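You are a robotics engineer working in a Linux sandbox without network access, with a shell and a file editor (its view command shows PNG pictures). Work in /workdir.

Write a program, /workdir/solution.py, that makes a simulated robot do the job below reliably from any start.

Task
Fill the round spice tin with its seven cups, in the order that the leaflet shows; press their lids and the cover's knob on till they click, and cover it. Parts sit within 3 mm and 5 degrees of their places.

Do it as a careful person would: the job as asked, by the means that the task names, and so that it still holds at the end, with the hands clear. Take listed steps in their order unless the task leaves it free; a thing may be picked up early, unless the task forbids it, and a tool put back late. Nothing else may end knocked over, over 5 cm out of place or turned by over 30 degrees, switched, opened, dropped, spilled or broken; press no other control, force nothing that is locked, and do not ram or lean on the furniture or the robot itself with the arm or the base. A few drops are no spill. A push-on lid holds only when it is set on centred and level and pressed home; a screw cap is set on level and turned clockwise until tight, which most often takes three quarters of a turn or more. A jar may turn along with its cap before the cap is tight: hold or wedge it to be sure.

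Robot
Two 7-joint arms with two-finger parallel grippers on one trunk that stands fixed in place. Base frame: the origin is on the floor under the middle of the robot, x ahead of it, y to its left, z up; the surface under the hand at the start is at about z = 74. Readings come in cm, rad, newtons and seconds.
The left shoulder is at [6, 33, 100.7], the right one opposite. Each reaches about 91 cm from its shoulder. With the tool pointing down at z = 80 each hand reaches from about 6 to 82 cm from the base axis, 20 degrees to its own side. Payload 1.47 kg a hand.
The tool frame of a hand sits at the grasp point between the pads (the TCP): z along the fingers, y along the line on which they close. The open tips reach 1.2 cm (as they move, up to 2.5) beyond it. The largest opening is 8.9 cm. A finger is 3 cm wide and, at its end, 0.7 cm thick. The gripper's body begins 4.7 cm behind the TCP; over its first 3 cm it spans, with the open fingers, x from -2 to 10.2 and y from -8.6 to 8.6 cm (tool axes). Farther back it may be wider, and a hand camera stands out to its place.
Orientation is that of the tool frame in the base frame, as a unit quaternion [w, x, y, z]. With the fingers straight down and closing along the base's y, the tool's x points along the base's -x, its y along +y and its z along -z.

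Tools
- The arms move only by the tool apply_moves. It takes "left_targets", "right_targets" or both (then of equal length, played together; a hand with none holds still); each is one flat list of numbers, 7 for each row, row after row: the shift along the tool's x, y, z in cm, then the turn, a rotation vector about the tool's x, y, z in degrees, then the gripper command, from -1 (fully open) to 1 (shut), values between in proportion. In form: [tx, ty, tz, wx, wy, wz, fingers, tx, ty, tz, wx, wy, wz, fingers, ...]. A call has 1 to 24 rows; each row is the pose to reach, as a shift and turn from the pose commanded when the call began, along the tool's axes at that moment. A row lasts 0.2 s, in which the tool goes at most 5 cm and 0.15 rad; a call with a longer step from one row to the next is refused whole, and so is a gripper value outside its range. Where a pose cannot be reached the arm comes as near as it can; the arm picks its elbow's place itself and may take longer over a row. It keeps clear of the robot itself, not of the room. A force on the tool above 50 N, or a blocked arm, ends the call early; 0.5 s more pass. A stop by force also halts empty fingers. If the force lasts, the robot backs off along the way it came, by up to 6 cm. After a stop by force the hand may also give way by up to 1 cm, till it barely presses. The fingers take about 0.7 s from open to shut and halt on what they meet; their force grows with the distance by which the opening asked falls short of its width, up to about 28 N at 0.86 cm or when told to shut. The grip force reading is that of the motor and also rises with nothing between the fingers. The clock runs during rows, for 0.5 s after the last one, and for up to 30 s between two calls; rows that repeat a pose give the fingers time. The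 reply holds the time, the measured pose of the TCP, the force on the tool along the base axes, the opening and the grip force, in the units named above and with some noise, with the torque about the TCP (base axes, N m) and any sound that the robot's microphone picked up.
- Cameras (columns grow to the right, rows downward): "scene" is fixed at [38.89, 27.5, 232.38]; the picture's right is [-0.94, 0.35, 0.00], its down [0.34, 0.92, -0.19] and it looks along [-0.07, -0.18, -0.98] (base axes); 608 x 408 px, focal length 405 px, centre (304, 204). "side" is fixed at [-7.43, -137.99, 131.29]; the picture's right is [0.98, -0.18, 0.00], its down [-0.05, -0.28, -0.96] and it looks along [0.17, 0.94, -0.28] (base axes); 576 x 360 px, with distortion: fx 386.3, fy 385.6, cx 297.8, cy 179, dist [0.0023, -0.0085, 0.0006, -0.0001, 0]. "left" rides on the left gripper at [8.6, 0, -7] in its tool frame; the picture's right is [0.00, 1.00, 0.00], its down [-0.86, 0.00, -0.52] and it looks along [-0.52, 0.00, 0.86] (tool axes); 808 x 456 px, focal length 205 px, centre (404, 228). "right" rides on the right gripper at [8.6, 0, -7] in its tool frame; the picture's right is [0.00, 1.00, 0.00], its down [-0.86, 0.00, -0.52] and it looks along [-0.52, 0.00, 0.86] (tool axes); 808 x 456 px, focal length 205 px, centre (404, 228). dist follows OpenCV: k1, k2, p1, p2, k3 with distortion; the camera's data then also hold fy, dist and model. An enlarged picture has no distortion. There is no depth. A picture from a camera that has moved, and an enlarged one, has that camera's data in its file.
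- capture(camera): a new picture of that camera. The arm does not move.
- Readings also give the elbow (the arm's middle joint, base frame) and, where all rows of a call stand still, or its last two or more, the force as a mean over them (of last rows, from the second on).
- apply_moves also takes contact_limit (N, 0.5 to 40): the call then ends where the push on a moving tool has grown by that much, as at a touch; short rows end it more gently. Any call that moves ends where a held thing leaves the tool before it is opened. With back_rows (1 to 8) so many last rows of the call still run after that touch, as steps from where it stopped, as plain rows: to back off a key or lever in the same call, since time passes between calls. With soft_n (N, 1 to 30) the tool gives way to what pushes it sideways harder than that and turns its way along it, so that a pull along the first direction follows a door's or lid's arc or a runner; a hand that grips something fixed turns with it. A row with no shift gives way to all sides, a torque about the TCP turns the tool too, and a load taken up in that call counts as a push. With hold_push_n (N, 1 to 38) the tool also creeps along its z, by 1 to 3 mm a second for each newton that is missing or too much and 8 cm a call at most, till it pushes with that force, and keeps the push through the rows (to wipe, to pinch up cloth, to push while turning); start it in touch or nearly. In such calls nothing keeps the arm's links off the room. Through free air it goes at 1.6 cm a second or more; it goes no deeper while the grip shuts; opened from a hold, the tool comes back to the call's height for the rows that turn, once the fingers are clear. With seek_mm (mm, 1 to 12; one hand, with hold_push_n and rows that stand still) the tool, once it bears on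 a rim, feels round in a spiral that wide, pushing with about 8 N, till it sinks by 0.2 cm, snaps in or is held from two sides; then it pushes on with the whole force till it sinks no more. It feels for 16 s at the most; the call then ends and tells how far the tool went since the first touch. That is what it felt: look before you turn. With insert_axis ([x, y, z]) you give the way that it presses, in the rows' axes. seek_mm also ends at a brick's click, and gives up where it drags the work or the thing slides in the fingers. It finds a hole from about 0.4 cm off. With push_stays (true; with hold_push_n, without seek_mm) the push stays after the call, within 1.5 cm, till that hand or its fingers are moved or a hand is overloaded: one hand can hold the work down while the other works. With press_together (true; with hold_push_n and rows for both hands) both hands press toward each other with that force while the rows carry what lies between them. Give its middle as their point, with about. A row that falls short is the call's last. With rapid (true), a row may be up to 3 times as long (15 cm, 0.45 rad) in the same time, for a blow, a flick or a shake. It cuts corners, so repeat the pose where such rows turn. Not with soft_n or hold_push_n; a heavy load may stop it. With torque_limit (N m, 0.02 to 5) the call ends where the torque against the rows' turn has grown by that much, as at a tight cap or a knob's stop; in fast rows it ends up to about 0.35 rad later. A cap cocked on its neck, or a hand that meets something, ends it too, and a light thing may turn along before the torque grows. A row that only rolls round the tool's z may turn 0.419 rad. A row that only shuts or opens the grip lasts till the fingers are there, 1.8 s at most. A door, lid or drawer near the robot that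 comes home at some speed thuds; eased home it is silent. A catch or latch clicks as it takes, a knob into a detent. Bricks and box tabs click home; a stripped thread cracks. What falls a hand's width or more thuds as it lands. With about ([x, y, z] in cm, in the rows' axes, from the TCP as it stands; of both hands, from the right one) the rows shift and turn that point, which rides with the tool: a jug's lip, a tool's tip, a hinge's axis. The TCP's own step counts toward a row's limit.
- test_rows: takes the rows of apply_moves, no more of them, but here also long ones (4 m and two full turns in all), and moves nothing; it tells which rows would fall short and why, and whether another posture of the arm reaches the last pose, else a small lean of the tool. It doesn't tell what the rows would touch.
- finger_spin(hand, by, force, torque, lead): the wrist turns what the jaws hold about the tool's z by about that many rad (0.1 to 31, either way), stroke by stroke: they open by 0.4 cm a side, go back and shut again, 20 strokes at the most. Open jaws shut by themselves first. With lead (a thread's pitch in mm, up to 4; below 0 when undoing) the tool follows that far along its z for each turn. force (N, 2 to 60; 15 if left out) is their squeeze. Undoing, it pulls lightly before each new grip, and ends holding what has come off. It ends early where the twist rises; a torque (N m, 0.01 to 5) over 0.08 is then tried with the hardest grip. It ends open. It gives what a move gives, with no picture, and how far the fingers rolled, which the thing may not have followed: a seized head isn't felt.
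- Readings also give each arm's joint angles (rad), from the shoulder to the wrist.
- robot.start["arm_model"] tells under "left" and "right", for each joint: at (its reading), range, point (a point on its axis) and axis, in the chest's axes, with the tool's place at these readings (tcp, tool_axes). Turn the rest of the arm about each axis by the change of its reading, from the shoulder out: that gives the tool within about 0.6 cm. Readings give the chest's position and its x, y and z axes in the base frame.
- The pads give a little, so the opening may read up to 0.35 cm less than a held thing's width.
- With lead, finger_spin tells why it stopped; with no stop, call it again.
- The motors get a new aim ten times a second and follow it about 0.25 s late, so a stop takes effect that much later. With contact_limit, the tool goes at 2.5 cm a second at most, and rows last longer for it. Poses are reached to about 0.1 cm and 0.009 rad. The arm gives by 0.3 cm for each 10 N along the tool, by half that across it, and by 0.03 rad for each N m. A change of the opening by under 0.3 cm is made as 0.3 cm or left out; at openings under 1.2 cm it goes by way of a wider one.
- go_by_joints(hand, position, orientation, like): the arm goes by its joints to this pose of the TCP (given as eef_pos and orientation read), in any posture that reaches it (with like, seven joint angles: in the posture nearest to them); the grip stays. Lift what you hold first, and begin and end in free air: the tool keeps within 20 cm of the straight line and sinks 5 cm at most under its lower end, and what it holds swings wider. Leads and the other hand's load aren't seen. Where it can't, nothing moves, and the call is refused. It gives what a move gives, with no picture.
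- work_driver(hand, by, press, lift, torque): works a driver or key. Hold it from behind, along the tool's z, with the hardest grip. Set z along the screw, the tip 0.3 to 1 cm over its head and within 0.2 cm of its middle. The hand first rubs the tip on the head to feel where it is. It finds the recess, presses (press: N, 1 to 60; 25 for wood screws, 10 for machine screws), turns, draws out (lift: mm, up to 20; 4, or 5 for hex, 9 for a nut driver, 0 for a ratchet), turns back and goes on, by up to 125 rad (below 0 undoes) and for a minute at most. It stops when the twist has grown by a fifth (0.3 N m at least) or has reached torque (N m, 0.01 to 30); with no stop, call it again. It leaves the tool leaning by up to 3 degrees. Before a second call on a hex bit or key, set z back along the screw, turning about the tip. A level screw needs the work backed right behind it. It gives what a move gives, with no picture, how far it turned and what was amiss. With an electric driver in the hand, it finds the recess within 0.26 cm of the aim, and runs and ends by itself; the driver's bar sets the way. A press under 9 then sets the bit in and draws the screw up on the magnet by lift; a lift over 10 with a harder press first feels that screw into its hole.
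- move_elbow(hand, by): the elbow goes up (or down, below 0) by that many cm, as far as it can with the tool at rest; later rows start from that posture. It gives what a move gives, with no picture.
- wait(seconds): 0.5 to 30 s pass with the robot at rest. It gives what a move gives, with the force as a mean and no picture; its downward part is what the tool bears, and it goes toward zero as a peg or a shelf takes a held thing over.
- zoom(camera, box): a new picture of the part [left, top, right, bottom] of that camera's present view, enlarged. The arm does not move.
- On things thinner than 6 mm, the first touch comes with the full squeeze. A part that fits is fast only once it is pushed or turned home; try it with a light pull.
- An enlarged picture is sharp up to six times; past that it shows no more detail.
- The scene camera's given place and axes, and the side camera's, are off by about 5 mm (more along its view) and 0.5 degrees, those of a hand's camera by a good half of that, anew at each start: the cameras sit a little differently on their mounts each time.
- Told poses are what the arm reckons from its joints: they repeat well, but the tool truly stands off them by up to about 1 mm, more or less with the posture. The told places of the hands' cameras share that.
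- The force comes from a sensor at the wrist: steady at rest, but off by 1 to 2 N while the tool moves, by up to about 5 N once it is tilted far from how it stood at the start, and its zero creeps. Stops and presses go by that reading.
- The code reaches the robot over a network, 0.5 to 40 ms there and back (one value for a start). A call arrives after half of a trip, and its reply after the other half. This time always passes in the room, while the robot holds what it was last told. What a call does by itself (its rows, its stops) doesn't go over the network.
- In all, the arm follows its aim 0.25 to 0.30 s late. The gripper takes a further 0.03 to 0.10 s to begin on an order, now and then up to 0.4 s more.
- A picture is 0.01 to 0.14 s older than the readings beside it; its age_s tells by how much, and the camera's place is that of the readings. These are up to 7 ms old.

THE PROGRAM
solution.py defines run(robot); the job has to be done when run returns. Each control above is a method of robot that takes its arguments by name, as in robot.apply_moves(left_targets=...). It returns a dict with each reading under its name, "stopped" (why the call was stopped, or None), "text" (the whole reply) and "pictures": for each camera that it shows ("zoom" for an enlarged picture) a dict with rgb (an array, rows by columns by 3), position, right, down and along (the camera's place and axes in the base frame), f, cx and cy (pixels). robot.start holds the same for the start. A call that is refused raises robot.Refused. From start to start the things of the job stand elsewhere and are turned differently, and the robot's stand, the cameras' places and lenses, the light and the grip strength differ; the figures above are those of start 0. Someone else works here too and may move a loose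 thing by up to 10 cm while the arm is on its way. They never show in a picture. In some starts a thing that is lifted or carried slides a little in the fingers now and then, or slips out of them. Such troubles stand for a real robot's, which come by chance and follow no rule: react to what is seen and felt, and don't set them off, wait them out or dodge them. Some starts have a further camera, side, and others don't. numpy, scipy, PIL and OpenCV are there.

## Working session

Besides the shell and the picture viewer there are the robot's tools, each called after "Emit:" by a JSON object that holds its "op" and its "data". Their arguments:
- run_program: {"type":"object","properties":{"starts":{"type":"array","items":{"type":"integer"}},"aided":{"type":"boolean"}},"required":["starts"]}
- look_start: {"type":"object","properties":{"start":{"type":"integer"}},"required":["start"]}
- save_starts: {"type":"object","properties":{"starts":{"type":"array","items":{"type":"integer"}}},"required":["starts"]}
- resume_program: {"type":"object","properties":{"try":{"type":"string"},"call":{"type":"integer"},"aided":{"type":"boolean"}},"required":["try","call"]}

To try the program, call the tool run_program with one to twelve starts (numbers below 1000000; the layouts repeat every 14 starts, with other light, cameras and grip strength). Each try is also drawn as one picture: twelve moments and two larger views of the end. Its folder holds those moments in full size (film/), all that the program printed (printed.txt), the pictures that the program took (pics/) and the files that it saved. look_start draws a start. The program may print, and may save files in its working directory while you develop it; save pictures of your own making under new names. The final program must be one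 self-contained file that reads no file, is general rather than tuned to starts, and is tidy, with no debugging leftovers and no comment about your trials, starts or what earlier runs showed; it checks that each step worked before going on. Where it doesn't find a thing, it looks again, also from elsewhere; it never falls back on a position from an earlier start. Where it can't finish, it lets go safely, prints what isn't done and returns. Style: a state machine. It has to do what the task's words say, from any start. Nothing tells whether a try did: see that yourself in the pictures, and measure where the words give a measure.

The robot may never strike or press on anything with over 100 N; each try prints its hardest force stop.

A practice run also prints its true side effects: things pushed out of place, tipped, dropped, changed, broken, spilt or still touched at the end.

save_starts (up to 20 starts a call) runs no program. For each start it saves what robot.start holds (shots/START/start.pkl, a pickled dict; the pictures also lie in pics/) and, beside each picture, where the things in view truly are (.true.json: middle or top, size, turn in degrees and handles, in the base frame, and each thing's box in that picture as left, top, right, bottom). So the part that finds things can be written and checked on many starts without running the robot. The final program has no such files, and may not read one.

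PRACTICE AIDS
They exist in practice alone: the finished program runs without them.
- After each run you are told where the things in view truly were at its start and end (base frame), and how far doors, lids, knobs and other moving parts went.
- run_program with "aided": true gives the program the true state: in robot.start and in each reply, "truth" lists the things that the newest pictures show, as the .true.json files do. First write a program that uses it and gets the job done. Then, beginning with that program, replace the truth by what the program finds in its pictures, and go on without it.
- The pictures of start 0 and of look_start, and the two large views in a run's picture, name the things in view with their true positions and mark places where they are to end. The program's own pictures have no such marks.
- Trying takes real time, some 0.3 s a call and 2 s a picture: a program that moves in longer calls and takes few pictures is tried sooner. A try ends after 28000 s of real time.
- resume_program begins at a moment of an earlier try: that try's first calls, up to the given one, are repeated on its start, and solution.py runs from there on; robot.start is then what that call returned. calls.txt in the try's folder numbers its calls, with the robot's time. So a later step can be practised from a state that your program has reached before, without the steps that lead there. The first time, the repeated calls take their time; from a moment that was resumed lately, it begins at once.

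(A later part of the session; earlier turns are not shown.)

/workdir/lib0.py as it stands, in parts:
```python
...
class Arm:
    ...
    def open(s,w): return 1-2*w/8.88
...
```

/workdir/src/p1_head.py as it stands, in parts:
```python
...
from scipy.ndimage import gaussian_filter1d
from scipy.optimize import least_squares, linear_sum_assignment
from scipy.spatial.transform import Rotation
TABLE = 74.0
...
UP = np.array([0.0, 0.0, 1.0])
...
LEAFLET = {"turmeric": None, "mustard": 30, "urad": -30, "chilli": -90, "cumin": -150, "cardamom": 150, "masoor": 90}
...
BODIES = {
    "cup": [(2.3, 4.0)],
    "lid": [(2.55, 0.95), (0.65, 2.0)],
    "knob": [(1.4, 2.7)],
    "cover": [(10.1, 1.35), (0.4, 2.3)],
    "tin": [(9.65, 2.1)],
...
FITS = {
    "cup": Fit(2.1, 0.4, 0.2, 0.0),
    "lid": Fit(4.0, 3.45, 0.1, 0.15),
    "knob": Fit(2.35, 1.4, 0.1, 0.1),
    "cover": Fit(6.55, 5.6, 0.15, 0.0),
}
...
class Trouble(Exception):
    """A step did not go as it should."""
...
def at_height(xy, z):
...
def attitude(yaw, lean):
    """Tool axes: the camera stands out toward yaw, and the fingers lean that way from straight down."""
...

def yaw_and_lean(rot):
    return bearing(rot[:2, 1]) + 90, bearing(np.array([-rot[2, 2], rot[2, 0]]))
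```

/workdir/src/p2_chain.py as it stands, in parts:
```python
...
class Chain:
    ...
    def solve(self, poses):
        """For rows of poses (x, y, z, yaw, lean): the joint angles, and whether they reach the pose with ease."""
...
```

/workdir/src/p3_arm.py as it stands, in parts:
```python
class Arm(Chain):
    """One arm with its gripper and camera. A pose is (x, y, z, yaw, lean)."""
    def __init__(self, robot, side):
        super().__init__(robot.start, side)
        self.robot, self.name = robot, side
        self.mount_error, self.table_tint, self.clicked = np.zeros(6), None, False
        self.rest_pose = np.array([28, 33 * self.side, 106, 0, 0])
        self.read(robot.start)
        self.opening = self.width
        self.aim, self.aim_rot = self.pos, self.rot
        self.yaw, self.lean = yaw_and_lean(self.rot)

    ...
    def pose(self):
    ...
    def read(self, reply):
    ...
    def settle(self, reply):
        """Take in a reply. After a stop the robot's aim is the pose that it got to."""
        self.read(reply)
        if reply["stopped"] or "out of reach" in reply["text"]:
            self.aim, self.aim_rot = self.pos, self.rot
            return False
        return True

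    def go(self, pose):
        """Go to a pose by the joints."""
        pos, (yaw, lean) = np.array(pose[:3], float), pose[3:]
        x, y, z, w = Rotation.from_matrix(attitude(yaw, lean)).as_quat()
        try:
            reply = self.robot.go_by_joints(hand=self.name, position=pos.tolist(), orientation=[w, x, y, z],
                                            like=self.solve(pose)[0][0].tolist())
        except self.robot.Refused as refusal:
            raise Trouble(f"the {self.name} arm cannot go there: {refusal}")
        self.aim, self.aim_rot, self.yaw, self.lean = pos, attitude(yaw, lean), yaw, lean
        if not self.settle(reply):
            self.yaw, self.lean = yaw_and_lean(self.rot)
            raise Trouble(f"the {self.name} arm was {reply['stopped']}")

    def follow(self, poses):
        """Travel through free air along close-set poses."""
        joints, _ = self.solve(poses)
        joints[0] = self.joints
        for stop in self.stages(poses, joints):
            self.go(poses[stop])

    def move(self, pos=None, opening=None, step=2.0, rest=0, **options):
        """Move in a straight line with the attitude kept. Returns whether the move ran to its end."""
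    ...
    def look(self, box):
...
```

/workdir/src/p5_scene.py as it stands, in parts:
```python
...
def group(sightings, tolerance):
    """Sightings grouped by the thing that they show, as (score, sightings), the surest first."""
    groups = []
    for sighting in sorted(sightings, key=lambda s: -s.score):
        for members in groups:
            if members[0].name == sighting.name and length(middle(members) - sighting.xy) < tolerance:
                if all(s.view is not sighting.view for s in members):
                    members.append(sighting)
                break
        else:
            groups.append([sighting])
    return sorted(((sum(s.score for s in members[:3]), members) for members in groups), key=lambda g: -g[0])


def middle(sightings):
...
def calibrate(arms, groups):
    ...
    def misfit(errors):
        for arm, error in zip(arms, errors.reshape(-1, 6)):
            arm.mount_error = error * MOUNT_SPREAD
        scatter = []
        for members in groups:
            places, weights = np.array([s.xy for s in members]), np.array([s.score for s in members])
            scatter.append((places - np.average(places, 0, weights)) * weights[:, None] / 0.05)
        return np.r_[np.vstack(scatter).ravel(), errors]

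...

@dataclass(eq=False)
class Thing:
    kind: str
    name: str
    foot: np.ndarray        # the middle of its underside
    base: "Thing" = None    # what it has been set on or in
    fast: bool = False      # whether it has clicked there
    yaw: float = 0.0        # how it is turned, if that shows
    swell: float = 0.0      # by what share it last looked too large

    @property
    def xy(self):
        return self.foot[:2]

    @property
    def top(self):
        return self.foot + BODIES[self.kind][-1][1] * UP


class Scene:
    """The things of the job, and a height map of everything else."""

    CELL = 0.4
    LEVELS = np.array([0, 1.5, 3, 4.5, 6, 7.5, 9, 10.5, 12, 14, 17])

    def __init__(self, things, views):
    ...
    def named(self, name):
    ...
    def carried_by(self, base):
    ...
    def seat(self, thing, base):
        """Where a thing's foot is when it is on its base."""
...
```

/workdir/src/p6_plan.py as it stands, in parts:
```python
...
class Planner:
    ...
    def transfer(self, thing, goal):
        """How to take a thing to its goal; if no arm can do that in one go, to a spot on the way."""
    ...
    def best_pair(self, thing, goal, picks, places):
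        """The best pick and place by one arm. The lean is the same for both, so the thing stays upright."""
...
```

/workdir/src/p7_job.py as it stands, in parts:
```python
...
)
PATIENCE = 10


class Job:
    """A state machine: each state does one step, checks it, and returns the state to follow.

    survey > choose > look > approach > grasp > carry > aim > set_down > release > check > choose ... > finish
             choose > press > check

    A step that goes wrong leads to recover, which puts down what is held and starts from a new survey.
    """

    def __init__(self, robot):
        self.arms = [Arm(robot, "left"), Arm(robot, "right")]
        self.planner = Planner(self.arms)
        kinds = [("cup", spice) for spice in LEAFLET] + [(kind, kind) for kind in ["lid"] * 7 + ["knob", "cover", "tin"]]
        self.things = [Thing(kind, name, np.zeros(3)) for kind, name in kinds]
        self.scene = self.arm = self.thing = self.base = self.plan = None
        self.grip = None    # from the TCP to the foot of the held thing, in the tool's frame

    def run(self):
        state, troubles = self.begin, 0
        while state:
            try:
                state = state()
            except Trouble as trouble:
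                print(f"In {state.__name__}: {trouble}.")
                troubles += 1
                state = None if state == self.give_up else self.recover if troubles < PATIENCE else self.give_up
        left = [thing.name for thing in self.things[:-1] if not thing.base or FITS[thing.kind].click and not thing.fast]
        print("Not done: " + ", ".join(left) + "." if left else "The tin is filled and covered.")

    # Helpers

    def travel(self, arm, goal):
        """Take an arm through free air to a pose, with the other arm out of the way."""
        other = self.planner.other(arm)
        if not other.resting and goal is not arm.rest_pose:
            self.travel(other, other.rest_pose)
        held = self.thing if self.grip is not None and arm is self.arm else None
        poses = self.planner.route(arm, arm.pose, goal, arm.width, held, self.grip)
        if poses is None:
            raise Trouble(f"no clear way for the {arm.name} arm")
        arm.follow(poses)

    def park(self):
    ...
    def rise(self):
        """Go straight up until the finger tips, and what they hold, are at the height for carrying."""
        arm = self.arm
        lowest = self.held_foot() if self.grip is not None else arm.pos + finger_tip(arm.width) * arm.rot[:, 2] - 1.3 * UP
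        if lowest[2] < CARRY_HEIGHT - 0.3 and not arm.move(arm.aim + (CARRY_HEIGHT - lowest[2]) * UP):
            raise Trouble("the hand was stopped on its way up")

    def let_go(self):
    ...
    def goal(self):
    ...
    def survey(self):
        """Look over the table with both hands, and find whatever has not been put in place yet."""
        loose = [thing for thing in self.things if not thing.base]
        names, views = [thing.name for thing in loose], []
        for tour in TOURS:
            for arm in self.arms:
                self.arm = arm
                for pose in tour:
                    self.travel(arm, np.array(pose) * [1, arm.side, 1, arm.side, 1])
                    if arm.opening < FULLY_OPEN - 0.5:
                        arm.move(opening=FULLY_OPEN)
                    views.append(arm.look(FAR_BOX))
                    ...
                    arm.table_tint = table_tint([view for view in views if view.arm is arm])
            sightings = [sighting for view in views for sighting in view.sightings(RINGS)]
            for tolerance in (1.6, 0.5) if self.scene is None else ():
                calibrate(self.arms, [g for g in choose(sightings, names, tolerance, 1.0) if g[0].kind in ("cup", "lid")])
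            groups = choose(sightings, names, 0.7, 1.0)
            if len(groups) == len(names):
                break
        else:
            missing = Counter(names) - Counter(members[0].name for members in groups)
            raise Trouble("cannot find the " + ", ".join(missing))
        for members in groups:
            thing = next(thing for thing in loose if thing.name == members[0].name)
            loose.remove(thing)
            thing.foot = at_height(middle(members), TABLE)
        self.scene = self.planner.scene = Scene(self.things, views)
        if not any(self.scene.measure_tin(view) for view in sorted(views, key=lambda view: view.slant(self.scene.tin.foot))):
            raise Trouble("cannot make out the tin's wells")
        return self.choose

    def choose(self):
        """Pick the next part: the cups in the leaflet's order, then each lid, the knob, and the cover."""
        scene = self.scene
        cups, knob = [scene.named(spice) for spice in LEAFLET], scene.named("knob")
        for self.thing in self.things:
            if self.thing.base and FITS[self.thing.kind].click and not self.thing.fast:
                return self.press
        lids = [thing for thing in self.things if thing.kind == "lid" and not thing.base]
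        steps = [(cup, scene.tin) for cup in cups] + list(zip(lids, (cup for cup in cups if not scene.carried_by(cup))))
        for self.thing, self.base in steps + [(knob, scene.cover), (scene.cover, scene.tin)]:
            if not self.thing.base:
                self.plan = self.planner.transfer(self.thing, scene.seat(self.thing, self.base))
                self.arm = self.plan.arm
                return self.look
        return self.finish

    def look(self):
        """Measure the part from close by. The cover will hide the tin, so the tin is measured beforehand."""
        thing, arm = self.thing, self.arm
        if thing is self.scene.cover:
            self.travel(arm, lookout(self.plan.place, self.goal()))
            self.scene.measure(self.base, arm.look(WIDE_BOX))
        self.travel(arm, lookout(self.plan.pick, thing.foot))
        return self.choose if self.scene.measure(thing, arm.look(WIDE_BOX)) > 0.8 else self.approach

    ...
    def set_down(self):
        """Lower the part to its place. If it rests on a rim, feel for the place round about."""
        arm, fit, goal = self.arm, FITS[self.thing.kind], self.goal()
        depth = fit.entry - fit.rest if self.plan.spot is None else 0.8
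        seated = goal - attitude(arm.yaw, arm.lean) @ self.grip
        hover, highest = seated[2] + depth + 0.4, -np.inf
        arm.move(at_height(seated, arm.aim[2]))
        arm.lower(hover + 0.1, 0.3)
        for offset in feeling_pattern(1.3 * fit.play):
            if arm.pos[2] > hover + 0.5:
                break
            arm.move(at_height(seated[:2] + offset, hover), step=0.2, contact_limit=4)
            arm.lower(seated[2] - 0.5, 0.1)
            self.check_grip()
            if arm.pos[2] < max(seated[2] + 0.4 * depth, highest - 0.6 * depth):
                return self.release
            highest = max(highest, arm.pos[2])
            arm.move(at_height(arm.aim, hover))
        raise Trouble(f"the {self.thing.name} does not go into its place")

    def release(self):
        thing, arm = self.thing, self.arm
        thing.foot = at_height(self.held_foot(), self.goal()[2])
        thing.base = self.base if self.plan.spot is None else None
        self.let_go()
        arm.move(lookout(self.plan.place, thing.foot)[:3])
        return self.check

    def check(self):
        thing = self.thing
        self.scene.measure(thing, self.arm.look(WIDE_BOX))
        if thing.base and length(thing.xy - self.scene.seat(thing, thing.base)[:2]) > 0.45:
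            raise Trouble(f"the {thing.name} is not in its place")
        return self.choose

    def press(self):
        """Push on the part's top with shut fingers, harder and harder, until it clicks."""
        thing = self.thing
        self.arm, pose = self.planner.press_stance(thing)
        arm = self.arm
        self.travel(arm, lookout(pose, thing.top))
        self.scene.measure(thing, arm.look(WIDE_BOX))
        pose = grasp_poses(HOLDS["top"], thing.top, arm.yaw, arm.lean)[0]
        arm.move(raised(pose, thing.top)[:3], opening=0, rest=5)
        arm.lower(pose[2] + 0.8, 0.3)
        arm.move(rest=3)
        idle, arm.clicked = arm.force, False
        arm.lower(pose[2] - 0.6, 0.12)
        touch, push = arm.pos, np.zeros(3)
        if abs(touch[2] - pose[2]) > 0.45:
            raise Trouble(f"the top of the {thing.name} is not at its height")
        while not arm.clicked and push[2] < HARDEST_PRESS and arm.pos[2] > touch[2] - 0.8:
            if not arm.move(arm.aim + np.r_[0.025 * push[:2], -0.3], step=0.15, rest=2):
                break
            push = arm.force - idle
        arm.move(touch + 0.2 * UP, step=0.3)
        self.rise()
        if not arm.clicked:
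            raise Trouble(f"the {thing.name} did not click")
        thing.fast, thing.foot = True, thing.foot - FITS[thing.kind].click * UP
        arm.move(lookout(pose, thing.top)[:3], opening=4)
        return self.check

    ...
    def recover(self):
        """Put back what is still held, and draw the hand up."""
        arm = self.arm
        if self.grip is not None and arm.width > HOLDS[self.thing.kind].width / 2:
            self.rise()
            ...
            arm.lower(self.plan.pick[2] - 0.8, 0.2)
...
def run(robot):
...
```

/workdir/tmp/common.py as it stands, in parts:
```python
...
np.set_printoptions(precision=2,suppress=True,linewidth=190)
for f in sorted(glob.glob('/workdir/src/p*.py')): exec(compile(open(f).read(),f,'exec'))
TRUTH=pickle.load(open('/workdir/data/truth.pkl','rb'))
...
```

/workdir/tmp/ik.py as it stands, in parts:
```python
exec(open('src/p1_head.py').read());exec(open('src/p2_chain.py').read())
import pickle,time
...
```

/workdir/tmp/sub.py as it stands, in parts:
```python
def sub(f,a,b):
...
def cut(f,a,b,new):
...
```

```bash
cd /workdir; cat src/p6_plan.py; cat tmp/tail.py; cat tmp/build.sh; cat tmp/sub.py; ls runs | tail -20
```

```text
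# ---------------------------------------------------------------------------------------------
# Planning: which arm takes a thing, at what attitude, and along which way

LEANS = np.array([-32, -25, -18, -12, -6, 0, 6, 12, 18, 25, 32, 40, 48])
ROLLS = np.arange(-140, 141, 7)
DETOURS = ((7, 0), (0, 8), (14, 3), (7, 12), (22, 12))    # how far to draw in toward the shoulder, and to rise

Transfer = namedtuple("Transfer", "arm pick place spot")    # two poses; spot is set if it only goes part of the way


def finger_tip(opening):
    """How far the finger tips reach beyond the TCP; they swing on links."""
    return np.sqrt(5.5 ** 2 - (opening / 2 - 0.89) ** 2) - 3.0


def finger_points(opening):
    """Points on one finger, in the tool's frame."""
    half, tip = opening / 2, finger_tip(opening)
    pad = [(x, half + y, tip - z) for x in (-1.5, -0.75, 0, 0.75, 1.5) for y in (0, 0.7) for z in np.arange(0, 4, 0.65)]
    rib = [(x, half + 1.3, tip - z) for x in (-0.75, 0, 0.75) for z in np.arange(0.8, 4, 0.65)]
    return np.array(pad + rib)


def gripper_balls(opening):
    """The gripper as balls in the tool's frame: rows of (x, y, z, radius)."""
    half, tip = opening / 2, finger_tip(opening)
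    knuckle = [(0, half + y, tip - z, r) for y, z, r in ((1.0, 4.8, 1.5), (2.1, 6.3, 1.9), (3.2, 7.8, 2.1))]
    half_hand = np.vstack([np.pad(finger_points(opening), ((0, 0), (0, 1))), knuckle, (0, 3, -7.2, 2.7), (-1, 2, -10.5, 4.2)])
    camera_and_wrist = [(8.6, 0, -7, 2.1), (5.5, 0, -7, 1.8), (0, 0, -16, 5.5), (0, 0, -23, 6)]
    return np.vstack([half_hand, half_hand * [1, -1, 1, 1], camera_and_wrist])


def load_balls(thing, grip, lean):
    """The underside of a held thing as balls in the tool's frame; grip is where its foot is in that frame."""
    points = circle(np.zeros(3), BODIES[thing.kind][0][0] * np.array([0.6, 1]), 24).reshape(-1, 3)
    return np.c_[grip + points @ attitude(0, lean), np.zeros(len(points))]


def grasp_poses(hold, foot, yaw, lean):
    """The poses in which the gripper holds a thing whose foot is at this point."""
    yaw, lean = np.broadcast_arrays(np.atleast_1d(yaw), lean)
    slope = np.maximum(np.sin(np.radians(abs(lean))), 1e-6)
    height = np.clip(hold.floor + 1.5 * slope, hold.low, hold.high)
    along_tip = np.sign(lean) * np.minimum(0, (height - hold.floor) / slope - 1.5)
    rot = attitude(yaw, lean)
    pos = foot + height[:, None] * UP - along_tip[:, None] * rot[..., 0] - finger_tip(hold.width) * rot[..., 2]
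    return np.c_[pos, yaw, lean]


def raised(poses, foot):
    """The poses straight above these, at the height at which things are carried."""
    return poses + np.r_[0, 0, CARRY_HEIGHT - foot[2], 0, 0]


def lookout(poses, foot):
    """The raised poses, shifted so that the camera sees past the fingers to what is below."""
    poses = raised(poses, foot)
    poses[..., :2] -= (2 + 0.11 * poses[..., 4:]) * unit(poses[..., 3])
    return poses


class Planner:
    def __init__(self, arms):
        self.arms, self.scene = arms, None

    def other(self, arm):
        return next(other for other in self.arms if other is not arm)

    def clearance(self, arm, poses, joints, balls, ignore=()):
        """For each pose, the gap between the arm and the nearest obstacle or the resting arm."""
        points = poses[:, None, :3] + balls[:, :3] @ attitude(poses[:, 3], poses[:, 4]).transpose(0, 2, 1)
        _, _, places, axes = arm.forward(joints)
        points = np.concatenate([points, places[:, [5]] + np.array([[-5], [5]]) * axes[:, [5]]], 1)
        radii = np.r_[balls[:, 3], 4.5, 4.5]
        gap = (length(points[..., :2] - self.other(arm).rest_pose[:2]) - radii).min(1) - 13
        return np.minimum(gap, self.scene.clearance(points, radii, ignore)) if self.scene else gap

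    def stances(self, arm, thing, foot, hold, room):
        """For each lean, the best pose in which an arm holds a thing at a place, and its merit (-inf for none)."""
        lean, roll = (grid.ravel() for grid in np.meshgrid(LEANS, ROLLS, indexing="ij"))
        poses = grasp_poses(hold, foot, arm.heading(foot) + roll, lean)
        merit = np.full(len(poses), -np.inf)
        tried = np.flatnonzero((arm.reach(poses) < 92) & (abs(roll * lean) < np.where(lean < 0, 4200, 2800)))
        balls, ignore = gripper_balls(hold.width + room), [thing, *self.scene.carried_by(thing)]
        for stage, least in ((poses, 0.15), (lookout(poses, foot), 0.6), (raised(poses, foot), 0.6)):
            if len(tried):
                joints, reached = arm.solve(stage[tried])
                gap = self.clearance(arm, stage[tried], joints, balls, ignore)
                ease = -0.002 * abs(roll[tried]) - np.maximum([0.9, 0.5] - joints[:, [3, 5]], 0) @ [1, 2]
                if stage is poses:
                    merit[tried] = 2 * np.sqrt(np.clip(gap, 0, 1.5)) + ease
                good = reached & (gap > least)
                merit[tried[~good]], tried = -np.inf, tried[good]
        best = merit.reshape(len(LEANS), -1).argmax(1) + len(ROLLS) * np.arange(len(LEANS))
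        return poses[best], merit[best] - 0.015 * abs(LEANS) - 0.2 * (LEANS < 0)

    def press_stance(self, thing):
        """The arm and the pose for pressing on a thing's top with shut fingers."""
        options = [(arm, *self.stances(arm, thing, thing.top, HOLDS["top"], 0)) for arm in self.arms]
        arm, poses, merit = max(options, key=lambda option: (option[2] - 0.03 * abs(LEANS)).max())
        if not np.isfinite(merit).any():
            raise Trouble(f"no clear way to press the {thing.name}")
        return arm, poses[(merit - 0.03 * abs(LEANS)).argmax()]

    def transfer(self, thing, goal):
        """How to take a thing to its goal; if no arm can do that in one go, to a spot on the way."""
        hold = HOLDS[thing.kind]
        picks = {arm: self.stances(arm, thing, thing.foot, hold, hold.room) for arm in self.arms}
        places = {arm: self.stances(arm, thing, goal, hold, RELEASE_ROOM) for arm in self.arms}
        plan = self.best_pair(thing, goal, picks, places)
        if plan:
            return plan
        for spot in self.spots(thing, picks, places)[:8]:
            plan = self.best_pair(thing, spot, picks, {arm: self.stances(arm, thing, spot, hold, hold.room) for arm in picks})
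            if plan:
                return plan._replace(spot=spot)
        raise Trouble(f"no clear way to move the {thing.name}")

    def best_pair(self, thing, goal, picks, places):
        """The best pick and place by one arm. The lean is the same for both, so the thing stays upright."""
        options = [(picks[arm][1][i] + places[arm][1][i], arm, picks[arm][0][i], places[arm][0][i])
                   for arm in picks for i in range(len(LEANS))]
        for merit, arm, pick, place in sorted(options, key=lambda option: -option[0]):
            ends = raised(pick, thing.foot), lookout(place, goal)
            grip = (thing.foot - pick[:3]) @ attitude(*pick[3:])
            if np.isfinite(merit) and self.route(arm, *ends, HOLDS[thing.kind].width, thing, grip) is not None:
                return Transfer(arm, pick, place, None)
        return None

    def spots(self, thing, picks, places):
        """Free spots of the table for a thing, the best first, given the stances in which each arm can bring
        it and take it on."""
        hold, radius = HOLDS[thing.kind], BODIES[thing.kind][0][0]
        spots = level_grid([30, -40], [84, 60], 2.5, TABLE).reshape(-1, 3)
        room = np.minimum(self.scene.bare[self.scene.cells(spots)] - 2,
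                          self.scene.clearance(spots[:, None] + 0.5 * UP, np.zeros(1), [thing])) - radius
        spots, room = spots[room > 1.2], room[room > 1.2]
        brought, taken = np.zeros((2, len(spots)), bool)
        for arm in self.arms:
            for lean, brings, takes in zip(LEANS, np.isfinite(picks[arm][1]), np.isfinite(places[arm][1])):
                if brings or takes and 0 <= lean < 20:
                    poses = grasp_poses(hold, spots, arm.heading(spots) - 0.4 * arm.side * lean, lean)
                    reached = (arm.solve(raised(poses, spots[0]))[1] & (arm.reach(spots) > 34 + 0.5 * lean)
                               & (arm.side * spots[:, 1] > -12))
                    brought, taken = brought | reached & brings, taken | reached & takes
        stretch = np.max([arm.reach(spots) for arm in self.arms], 0)
        merit = 100 * taken + 5 * np.minimum(room, 4) - 0.5 * np.maximum(stretch, 55) - 0.1 * length(spots - thing.foot)
        return spots[brought][np.argsort(-merit[brought])]

    def route(self, arm, start, goal, opening, held=None, grip=None):
        """Close-set poses from a start to a goal, clear of everything, or None. A cup is kept upright."""
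        ends = np.array([start, goal], float)
        balls = gripper_balls(opening) if held is None else np.vstack([gripper_balls(opening), load_balls(held, grip, start[4])])
        ignore = [held, *self.scene.carried_by(held)] if held else []
        ways = [[]]
        for share in (1,) if held and held.kind in ("cup", "cover") else (1, 0.5):
            for back, up in DETOURS:
                vias = ends * [1, 1, 1, 1, share] + np.c_[-back * unit(arm.heading(ends)), [[up, 0, 0]] * 2]
                ways += [vias[:1], vias[1:], vias]
        for vias in ways:
            poses = arm.sweep([ends[0], *vias, ends[1]])
            joints, reached = arm.solve(poses)
            if reached[1:].all() and (abs(np.diff(joints, axis=0)) < 0.9).all():
                gap = self.clearance(arm, poses, joints, balls, ignore)
                if gap.min() > min(1.2, gap[0], gap[-1]) - 0.1:
                    return poses
        return None


# ---- debugging tail
import pickle,time as _time
SKIP=()
np.set_printoptions(precision=2,suppress=True,linewidth=200)
class Spy:
    def __init__(s,robot):
        s.r=robot;s.start=robot.start;s.Refused=robot.Refused;s.pics=[];s.log=open('log.txt','w');s.n=0;s.job=None;s.state='';s.truth=robot.start.get('truth');s.clock=0
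    def __getattr__(s,name):
        f=getattr(s.r,name)
        def call(**kw):
            s.n+=1;r=f(**kw);j=s.job
            if name=='zoom':
                a=next(a for a in j.arms if a.name==kw['camera']);p=dict(r['pictures']['zoom'])
                p['rgb']=cv2.imencode('.png',p['rgb'])[1]
                s.pics.append(dict(p,call=s.n,arm=a.name,pos=a.pos,rot=a.rot,width=a.width,lean=a.lean,yaw=a.yaw,state=s.state,box=kw['box'],truth=r.get('truth'),mount=a.mount_error.copy(),tint=a.table_tint,
                    thing=j.things.index(j.thing) if j.thing else None,base=j.things.index(j.base) if j.base else None,grip=j.grip,
                    things=[(t.kind,t.name,t.foot.copy(),j.things.index(t.base) if t.base else None,t.fast,t.yaw) for t in j.things]))
                print(s.n,'zoom',kw['camera'],kw['box'],file=s.log)
            else:
                h=kw.get('hand') or ('left' if 'left_targets' in kw else 'right');s.clock=r['clock']
                print(s.n,r['clock'],name[:5],h[0],r[h+'_eef_pos'],'f',r[h+'_ft_force'],'tq',r[h+'_wrist_torque'],'w',r[h+'_grip_width'],'q',np.round(r[h+'_joint angles'],1) if name[0]=='g' else '',(r['stopped'] or '')[:75],r.get('heard') or '','OUT' if 'out of reach' in r['text'] else '',file=s.log)
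                if r.get('heard') and r.get('heard')!='snap': print(s.n,'heard',r['heard'])
            s.log.flush();return r
        return call
def _wrap(job,spy,name):
    f=getattr(job,name)
    def g():
        spy.state=name;t=job.thing
        print('==',name,t and t.name,t and t.foot,file=spy.log)
        try: return f()
        except Trouble as e:
            print('!!',e,file=spy.log);print(f'[call {spy.n}]',end=' ');raise
    g.__name__=name;setattr(job,name,g)
_settle=Arm.settle
def settle(self,reply):
    a=self.aim;r=_settle(self,reply);print('      miss',self.pos-a,Rotation.from_matrix(self.rot@attitude(self.yaw,self.lean).T).as_rotvec(degrees=True),file=self.robot.log);return r
Arm.settle=settle
_fp=feeling_pattern
def run(robot):
    global feeling_pattern
    spy=Spy(robot);job=Job(spy);spy.job=job
    def feeling_pattern(*a):
        for o in _fp(*a): print('   probe',o,file=spy.log);yield o
    for n in 'begin survey choose look approach grasp carry aim set_down release check press finish recover give_up'.split(): _wrap(job,spy,n)
    if SKIP:
        ch=job.choose
        def choose():
            sc=job.scene;t=sc.things;keep=[(x,x.base,x.fast) for x in t[:14]]
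            for x in t[:14]:
                if x.kind in SKIP: x.base,x.fast=x,True
            tr=job.planner.transfer
            def transfer(*a):
                for x,b,f in keep: x.base,x.fast=b,f
                return tr(*a)
            job.planner.transfer=transfer
            try: return ch()
            finally:
                job.planner.transfer=tr
                for x,b,f in keep: x.base,x.fast=b,f
        job.choose=choose
    try: job.run()
    except SystemExit: pass
    finally:
        pickle.dump(spy.pics,open('pics.pkl','wb'));spy.log.close();print('calls',spy.n,'clock',spy.clock)
cd /workdir; cat src/p*.py tmp/tail.py | sed "s/^SKIP=()/SKIP=($1)/" > solution.py; python3 -m pyflakes solution.py 2>/dev/null | head; python3 -c "import ast;ast.parse(open('solution.py').read())"
def sub(f,a,b):
    f='/workdir/src/'+f;s=open(f).read();assert s.count(a)==1,(f,a,s.count(a));open(f,'w').write(s.replace(a,b))
def cut(f,a,b,new):
    f='/workdir/src/'+f;s=open(f).read();i=s.index(a);j=s.index(b,i) if b else len(s);open(f,'w').write(s[:i]+new+s[j:])
013_start0
013_start3
013_start5
013_start9
014_start0
014_start3
015_start0
015_start1
015_start13
015_start2
015_start4
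015_start6
016_start101
016_start103
016_start105
016_start106
016_start107
016_start108
016_start109
016_start110
```

```bash
cd /workdir; grep -l "on its way up" runs/*/log.txt | while read f; do echo "#### $f"; grep -v "miss" $f | grep -B3 -A3 "on its way up" | cut -c1-210; done | head -90
```

```text
#### runs/012_start0/log.txt
79 137.1 apply l [48.07, -7.52, 78.86] f [0.1, -0.4, 0.2] tq [0.06, 0.02, 0.0] w 4.55 q    
80 140.3 apply l [48.03, -7.56, 85.13] f [0.0, -0.3, -0.8] tq [0.05, 0.02, 0.0] w 4.55 q    
81 141.7 apply l [48.0, -7.59, 87.64] f [-0.1, -0.3, 0.0] tq [0.05, -0.01, 0.0] w 0.0 q  stopped in row 6 (left hand): the held thing left the tool; the commanded p  
!! the hand was stopped on its way up
== recover mustard [48.03 -7.52 74.  ]
#### runs/013_start3/log.txt
185 293.3 apply r [37.05, -26.86, 78.86] f [-0.3, 0.1, 0.1] tq [-0.04, -0.06, -0.01] w 5.68 q    
186 295.0 apply r [37.0, -26.81, 78.85] f [-0.1, 0.2, -0.2] tq [-0.05, -0.04, 0.0] w 4.52 q    
187 296.9 apply r [36.97, -26.81, 88.33] f [-0.1, 0.3, 0.0] tq [-0.06, -0.02, -0.01] w 1.12 q  stopped in row 5 (right hand): the held thing left the tool; the commanded  thud 
!! the hand was stopped on its way up
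== recover cumin [ 36.98 -26.83  74.  ]
188 298.2 apply r [36.97, -26.8, 88.33] f [0.0, 0.3, 0.1] tq [-0.06, -0.01, -0.01] w 1.68 q    
== survey cumin [ 36.98 -26.83  74.  ]
#### runs/015_start0/log.txt
237 358.6 apply r [48.21, 0.22, 78.81] f [-0.6, 0.4, 0.0] tq [-0.06, -0.09, 0.01] w 5.73 q    
238 360.1 apply r [48.23, 0.23, 78.84] f [-0.3, 0.1, -0.5] tq [-0.02, -0.11, 0.01] w 4.55 q    
239 361.5 apply r [48.24, 0.29, 86.96] f [-0.4, 0.4, -0.5] tq [-0.03, -0.06, 0.01] w 0.0 q  stopped in row 5 (right hand): the held thing left the tool; the commanded   
!! the hand was stopped on its way up
== recover cumin [48.26  0.25 74.  ]
240 362.2 apply r [48.24, 0.32, 86.98] f [-0.6, 0.8, -0.1] tq [-0.09, -0.09, 0.01] w 0.6 q    
== survey cumin [48.26  0.25 74.  ]
#### runs/016_start106/log.txt
== grasp cardamom [ 67.41 -21.17  74.  ]
189 293.1 apply r [67.43, -21.19, 78.83] f [0.2, 0.0, -0.3] tq [-0.01, 0.02, 0.0] w 4.56 q    
190 294.5 apply r [67.35, -21.15, 86.51] f [0.1, 0.0, -0.5] tq [0.0, 0.01, 0.0] w 1.68 q  stopped in row 5 (right hand): the held thing left the tool; the commanded   
!! the hand was stopped on its way up
== recover cardamom [ 67.41 -21.17  74.  ]
191 295.2 apply r [67.36, -21.13, 86.51] f [0.2, -0.1, -0.2] tq [0.01, 0.03, 0.0] w 2.31 q    
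192 296.0 apply r [67.32, -21.15, 87.26] f [0.4, -0.1, -0.3] tq [0.02, 0.05, 0.0] w 2.31 q    
--
== grasp cover [66.05 43.43 74.  ]
739 1124.8 apply l [66.09, 43.47, 78.51] f [-0.4, 0.9, 0.9] tq [-0.12, -0.06, 0.01] w 2.76 q    
740 1126.4 apply l [66.04, 43.46, 87.89] f [-0.5, 0.7, 0.3] tq [-0.11, -0.07, 0.01] w 0.0 q  stopped in row 5 (left hand): the held thing left the tool; the commanded p  
!! the hand was stopped on its way up
== recover cover [66.05 43.43 74.  ]
741 1127.7 apply l [66.06, 43.45, 87.91] f [-0.6, 1.1, 0.5] tq [-0.18, -0.09, 0.02] w 0.6 q    
== survey cover [66.05 43.43 74.  ]
```

```bash
cd /workdir; for d in runs/015* runs/016*; do echo "## $d"; cut -c1-160 $d/printed.txt | head -8; done; nproc; free -g | head -2
```

```text
## runs/015_start0
[call 126] In grasp: the chilli is not to be seen where it was.
[call 239] In grasp: the hand was stopped on its way up.
The tin is filled and covered.
calls 746 clock 1099.0
## runs/015_start1
The tin is filled and covered.
calls 653 clock 1011.5
## runs/015_start13
The tin is filled and covered.
calls 564 clock 859.1
## runs/015_start2
The tin is filled and covered.
calls 640 clock 969.4
## runs/015_start4
[call 50] In grasp: something is in the way of the fingers at the turmeric.
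The tin is filled and covered.
calls 664 clock 980.8
## runs/015_start6
The tin is filled and covered.
calls 530 clock 818.1
## runs/016_start101
The tin is filled and covered.
calls 623 clock 967.2
## runs/016_start103
The tin is filled and covered.
calls 600 clock 938.0
## runs/016_start105
The tin is filled and covered.
calls 653 clock 996.0
## runs/016_start106
[call 190] In grasp: the hand was stopped on its way up.
[call 340] In approach: the lid is not to be seen where it was.
[call 740] In grasp: the hand was stopped on its way up.
The tin is filled and covered.
calls 816 clock 1235.5
## runs/016_start107
[call 74] In approach: the mustard is not to be seen where it was.
The tin is filled and covered.
calls 655 clock 996.5
## runs/016_start108
The tin is filled and covered.
calls 622 clock 978.8
## runs/016_start109
The tin is filled and covered.
calls 625 clock 973.2
## runs/016_start110
The tin is filled and covered.
calls 649 clock 1017.4
2
               total        used        free      shared  buff/cache   available
Mem:               3           0           3           0           0           3
```

```bash
cd /workdir; cp -r src src_v16; python3 tmp/st.py '016*' | cut -c1-200 | tail -20; cat > tmp/ed.py <<'EOF'
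exec(open('/workdir/tmp/sub.py').read())
sub('p1_head.py','from scipy.optimize import least_squares, linear_sum_assignment','from scipy.optimize import least_squares')
sub('p1_head.py','\n\n\n\ndef yaw_and_lean','\n\n\ndef yaw_and_lean')

# arm
sub('p3_arm.py','''self.mount_error, self.table_tint, self.clicked = np.zeros(6), None, False
''','''self.mount_error, self.table_tint = np.zeros(6), None
        self.clicked, self.hindrance = False, None
''')
cut('p3_arm.py','''        self.read(reply)
        if reply["stopped"] or''','''    def follow(''','''        self.read(reply)
        if reply["stopped"] or "out of reach" in reply["text"]:
            self.aim, self.aim_rot = self.pos, self.rot
            self.hindrance = f"the {self.name} arm was " + (reply["stopped"] or "out of reach").split(";")[0]
            return False
        return True

    def go(self, pose):
        """Go to a pose by the joints."""
        pos, (yaw, lean) = np.array(pose[:3], float), pose[3:]
        x, y, z, w = Rotation.from_matrix(attitude(yaw, lean)).as_quat()
        reply = self.robot.go_by_joints(hand=self.name, position=pos.tolist(), orientation=[w, x, y, z],
                                        like=self.solve(pose)[0][0].tolist())
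        self.aim, self.aim_rot, self.yaw, self.lean = pos, attitude(yaw, lean), yaw, lean
        if not self.settle(reply):
            self.yaw, self.lean = yaw_and_lean(self.rot)
            raise Trouble(self.hindrance)

''')

# scene
cut('p5_scene.py','''        scatter = []
''','''@dataclass''','''        misses = [errors]
        for members in groups:
            places, weights = np.array([s.xy for s in members]), np.array([s.score for s in members])
            misses.append(np.ravel((places - np.average(places, 0, weights)) * weights[:, None] / 0.05))
        return np.concatenate(misses)

    misfit(least_squares(misfit, np.zeros(6 * len(arms)), loss="soft_l1").x)


''')
sub('p5_scene.py','''    fast: bool = False      # whether it has clicked there
''','''    seated: bool = False    # whether it is known to sit right there
    fast: bool = False      # whether it has clicked there
''')
sub('p5_scene.py','''        return self.foot + BODIES[self.kind][-1][1] * UP
''','''        return self.foot + BODIES[self.kind][-1][1] * UP

    @property
    def done(self):
        return self.kind == "tin" or self.fast or self.seated and not FITS[self.kind].click

    def note_click(self):
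        self.seated, self.fast, self.foot = True, True, self.foot - FITS[self.kind].click * UP
''')

# planner
sub('p6_plan.py','''"""How to take a thing to its goal; if no arm can do that in one go, to a spot on the way."""''',
 '''"""How to take a thing to its goal. If no arm can do that in one go, or if the thing sits there badly,
        how to take it to a free spot of the table."""''')
sub('p6_plan.py','''        plan = self.best_pair(thing, goal, picks, places)
''','''        plan = None if thing.base else self.best_pair(thing, goal, picks, places)
''')

# job
sub('p7_job.py','PATIENCE = 10\n','PATIENCE = 10    # how often a state may come round without a further part being done\n')
sub('p7_job.py','''starts from a new survey.
''','''starts from a new survey.
    A part that does not sit right or does not click is taken back to the table and set on anew.
''')
sub('p7_job.py','''        self.arms = [Arm(robot, "left"), Arm(robot, "right")]
''','''        self.robot, self.arms = robot, [Arm(robot, "left"), Arm(robot, "right")]
''')
cut('p7_job.py','''    def run(self):''','''    # Helpers''','''    def run(self):
        state, visits = self.begin, Counter()
        while state:
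            stage = state, len(self.undone())
            visits[stage] += 1
            state = state if visits[stage] <= PATIENCE else self.give_up
            try:
                state = state()
            except (Trouble, self.robot.Refused) as trouble:
                print(f"In {state.__name__}: {trouble}.")
                state = None if state == self.give_up else self.recover
        print("Not done: " + ", ".join(self.undone()) + "." if self.undone() else "The tin is filled and covered.")

''')
sub('p7_job.py','''    # Helpers

''','''    # Helpers

    def undone(self):
        return [thing.name for thing in self.things if not thing.done]

''')
sub('p7_job.py','raise Trouble("the hand was stopped on its way up")','raise Trouble(arm.hindrance)')
sub('p7_job.py','''        loose = [thing for thing in self.things if not thing.base]
''','''        loose = sorted((thing for thing in self.things if not thing.seated), key=lambda thing: thing.base is not None)
''')
cut('p7_job.py','''        else:
            missing = Counter''','''        self.scene = self.planner.scene''','''        for members in groups:
            thing = next(thing for thing in loose if thing.name == members[0].name)
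            loose.remove(thing)
            thing.foot, thing.base = at_height(middle(members), TABLE), None
        if not all(thing.base for thing in loose):
            raise Trouble("cannot find the " + ", ".join(thing.name for thing in loose if not thing.base))
''')
cut('p7_job.py','''        cups, knob = [scene''','''    def look(self)''','''        cups = [scene.named(spice) for spice in LEAFLET]
        lids = [thing for thing in self.things if thing.kind == "lid" and not thing.base]
        steps = [(cup, scene.tin) for cup in cups] + [((scene.carried_by(cup) or lids).pop(0), cup) for cup in cups]
        for self.thing, self.base in steps + [(scene.named("knob"), scene.cover), (scene.cover, scene.tin)]:
            if not self.thing.seated:
                self.plan = self.planner.transfer(self.thing, scene.seat(self.thing, self.base))
                self.arm = self.plan.arm
                return self.look
            if not self.thing.done:
                return self.press
        return self.finish

''')
sub('p7_job.py','''        if thing is self.scene.cover:
            self.travel''','''        if thing is self.scene.cover and self.plan.spot is None:
            self.travel''')
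sub('p7_job.py','''        hover, highest = seated[2] + depth + 0.4, -np.inf
''','''        hover, highest, arm.clicked = seated[2] + depth + 0.4, -np.inf, False
''')
sub('p7_job.py','''        thing.base = self.base if self.plan.spot is None else None
''','''        thing.base = self.base if self.plan.spot is None else None
        if thing.base and arm.clicked:
            thing.note_click()
''')
sub('p7_job.py','''is not in its place")
        return self.choose''','''is not in its place")
        thing.seated = thing.base is not None
        return self.choose''')
sub('p7_job.py','''        idle, arm.clicked = arm.force, False
''','''        idle, arm.clicked, thing.seated = arm.force, False, False
''')
sub('p7_job.py','''        arm.move(touch + 0.2 * UP, step=0.3)
        self.rise()
        if not arm.clicked:
            raise Trouble(f"the {thing.name} did not click")
        thing.fast, thing.foot = True, thing.foot - FITS[thing.kind].click * UP
''','''        arm.move(touch + 0.2 * UP, step=0.3)
        if not arm.clicked:
            raise Trouble(f"the {thing.name} did not click")
        thing.note_click()
        self.rise()
''')
sub('p7_job.py','''        """Put back what is still held, and draw the hand up."""''','''        """Put back what is still held, and draw the hand up. Once the tin is covered there is nothing to survey."""''')
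sub('p7_job.py','''        self.let_go()
        return self.survey
''','''        self.let_go()
        return self.choose if self.scene and self.scene.cover.base else self.survey
''')
import re,glob
for f in sorted(glob.glob('/workdir/src/p*.py')):
    s=open(f).read().strip('\n')+'\n'
    open(f,'w').write(s if 'p1_' in f else '\n\n'+s)
EOF
python3 tmp/ed.py; cat src/p*.py > /tmp/x.py; python3 -m pyflakes /tmp/x.py; awk 'length>125' /tmp/x.py | wc -l; awk 'length>120' /tmp/x.py | wc -l
```

```text
016_start101  | press [12, 12, 22, 16, 19, 13, 22, 26]
016_start103  | press [4, 20, 12, 13, 19, 19, 14, 32]
016_start105  | press [20, 22, 12, 12, 13, 10, 21, 28]
016_start106  | press [12, 17, 11, 15, 15, 15, 18, 33]
016_start107  | press [13, 19, 16, 25, 15, 24, 13, 19]
016_start108  | press [13, 23, 16, 19, 10, 20, 17, 25]
016_start109  | press [15, 19, 22, 15, 13, 14, 17, 31]
016_start110  | press [12, 16, 14, 22, 5, 24, 12, 23]
6
18
python3.13: No module named pyflakes
```

```bash
cd /workdir; awk 'length>120 {print FILENAME": "FNR": "$0}' src/p*.py
```

```text
src/p2_chain.py: 89:                 path = np.column_stack([np.interp(fine, np.arange(len(poses)), v) for v in np.c_[poses[:, :3], rot[:, 2]].T])
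src/p2_chain.py: 90:                 stray = np.maximum(length(tcp[:, None] - path[:, :3]) / 1.5, length(tool[:, None, 2] - path[:, 3:]) / 0.06)
src/p4_view.py: 41:         self.told_axes = Rotation.from_matrix(np.array([picture["right"], picture["down"], picture["along"]]).T).as_matrix()
src/p4_view.py: 129:         """For each of some places close together, how much of a thing's rings would lie on edges that run along them."""
src/p4_view.py: 133:             inner, on, outer = self.sample(points.reshape(-1, SPOKES, 3), self.colour).reshape(points.shape).swapaxes(0, 1)
src/p4_view.py: 150:         the spread tells how far x, y, z and swell may be off. Returns foot, swell and the share of the outline found."""
src/p4_view.py: 165:             guess = least_squares(lambda v: np.r_[0.4 * np.arcsinh(gaps(v) * 6 / band), (v - start) / spread], guess, xtol=1e-6).x
src/p5_scene.py: 34:         apart = all(length(middle(members) - middle(other)) > RINGS[members[0].kind].radius + RINGS[other[0].kind].radius
src/p5_scene.py: 174:         match = [sum(view.outline(at_height(self.well(spice, rim[:2], yaw), z - ring.height), [ring]) for spice, z, ring in circles)
src/p5_scene.py: 178:             edges = {spice: (view.cast(view.edge(at_height(self.well(spice, rim[:2], yaw), z - ring.height), ring, band, [ring]), z)[:, :2], ring)
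src/p5_scene.py: 180:             result = least_squares(lambda a: np.concatenate([length(points - self.well(spice, rim[:2], a[0])) - ring.radius
src/p6_plan.py: 30:     half_hand = np.vstack([np.pad(finger_points(opening), ((0, 0), (0, 1))), knuckle, (0, 3, -7.2, 2.7), (-1, 2, -10.5, 4.2)])
src/p6_plan.py: 117:             plan = self.best_pair(thing, spot, picks, {arm: self.stances(arm, thing, spot, hold, hold.room) for arm in picks})
src/p6_plan.py: 156:         balls = gripper_balls(opening) if held is None else np.vstack([gripper_balls(opening), load_balls(held, grip, start[4])])
src/p7_job.py: 29:         kinds = [("cup", spice) for spice in LEAFLET] + [(kind, kind) for kind in ["lid"] * 7 + ["knob", "cover", "tin"]]
src/p7_job.py: 71:         lowest = self.held_foot() if self.grip is not None else arm.pos + finger_tip(arm.width) * arm.rot[:, 2] - 1.3 * UP
src/p7_job.py: 115:                 calibrate(self.arms, [g for g in choose(sightings, names, tolerance, 1.0) if g[0].kind in ("cup", "lid")])
src/p7_job.py: 126:         if not any(self.scene.measure_tin(view) for view in sorted(views, key=lambda view: view.slant(self.scene.tin.foot))):
```

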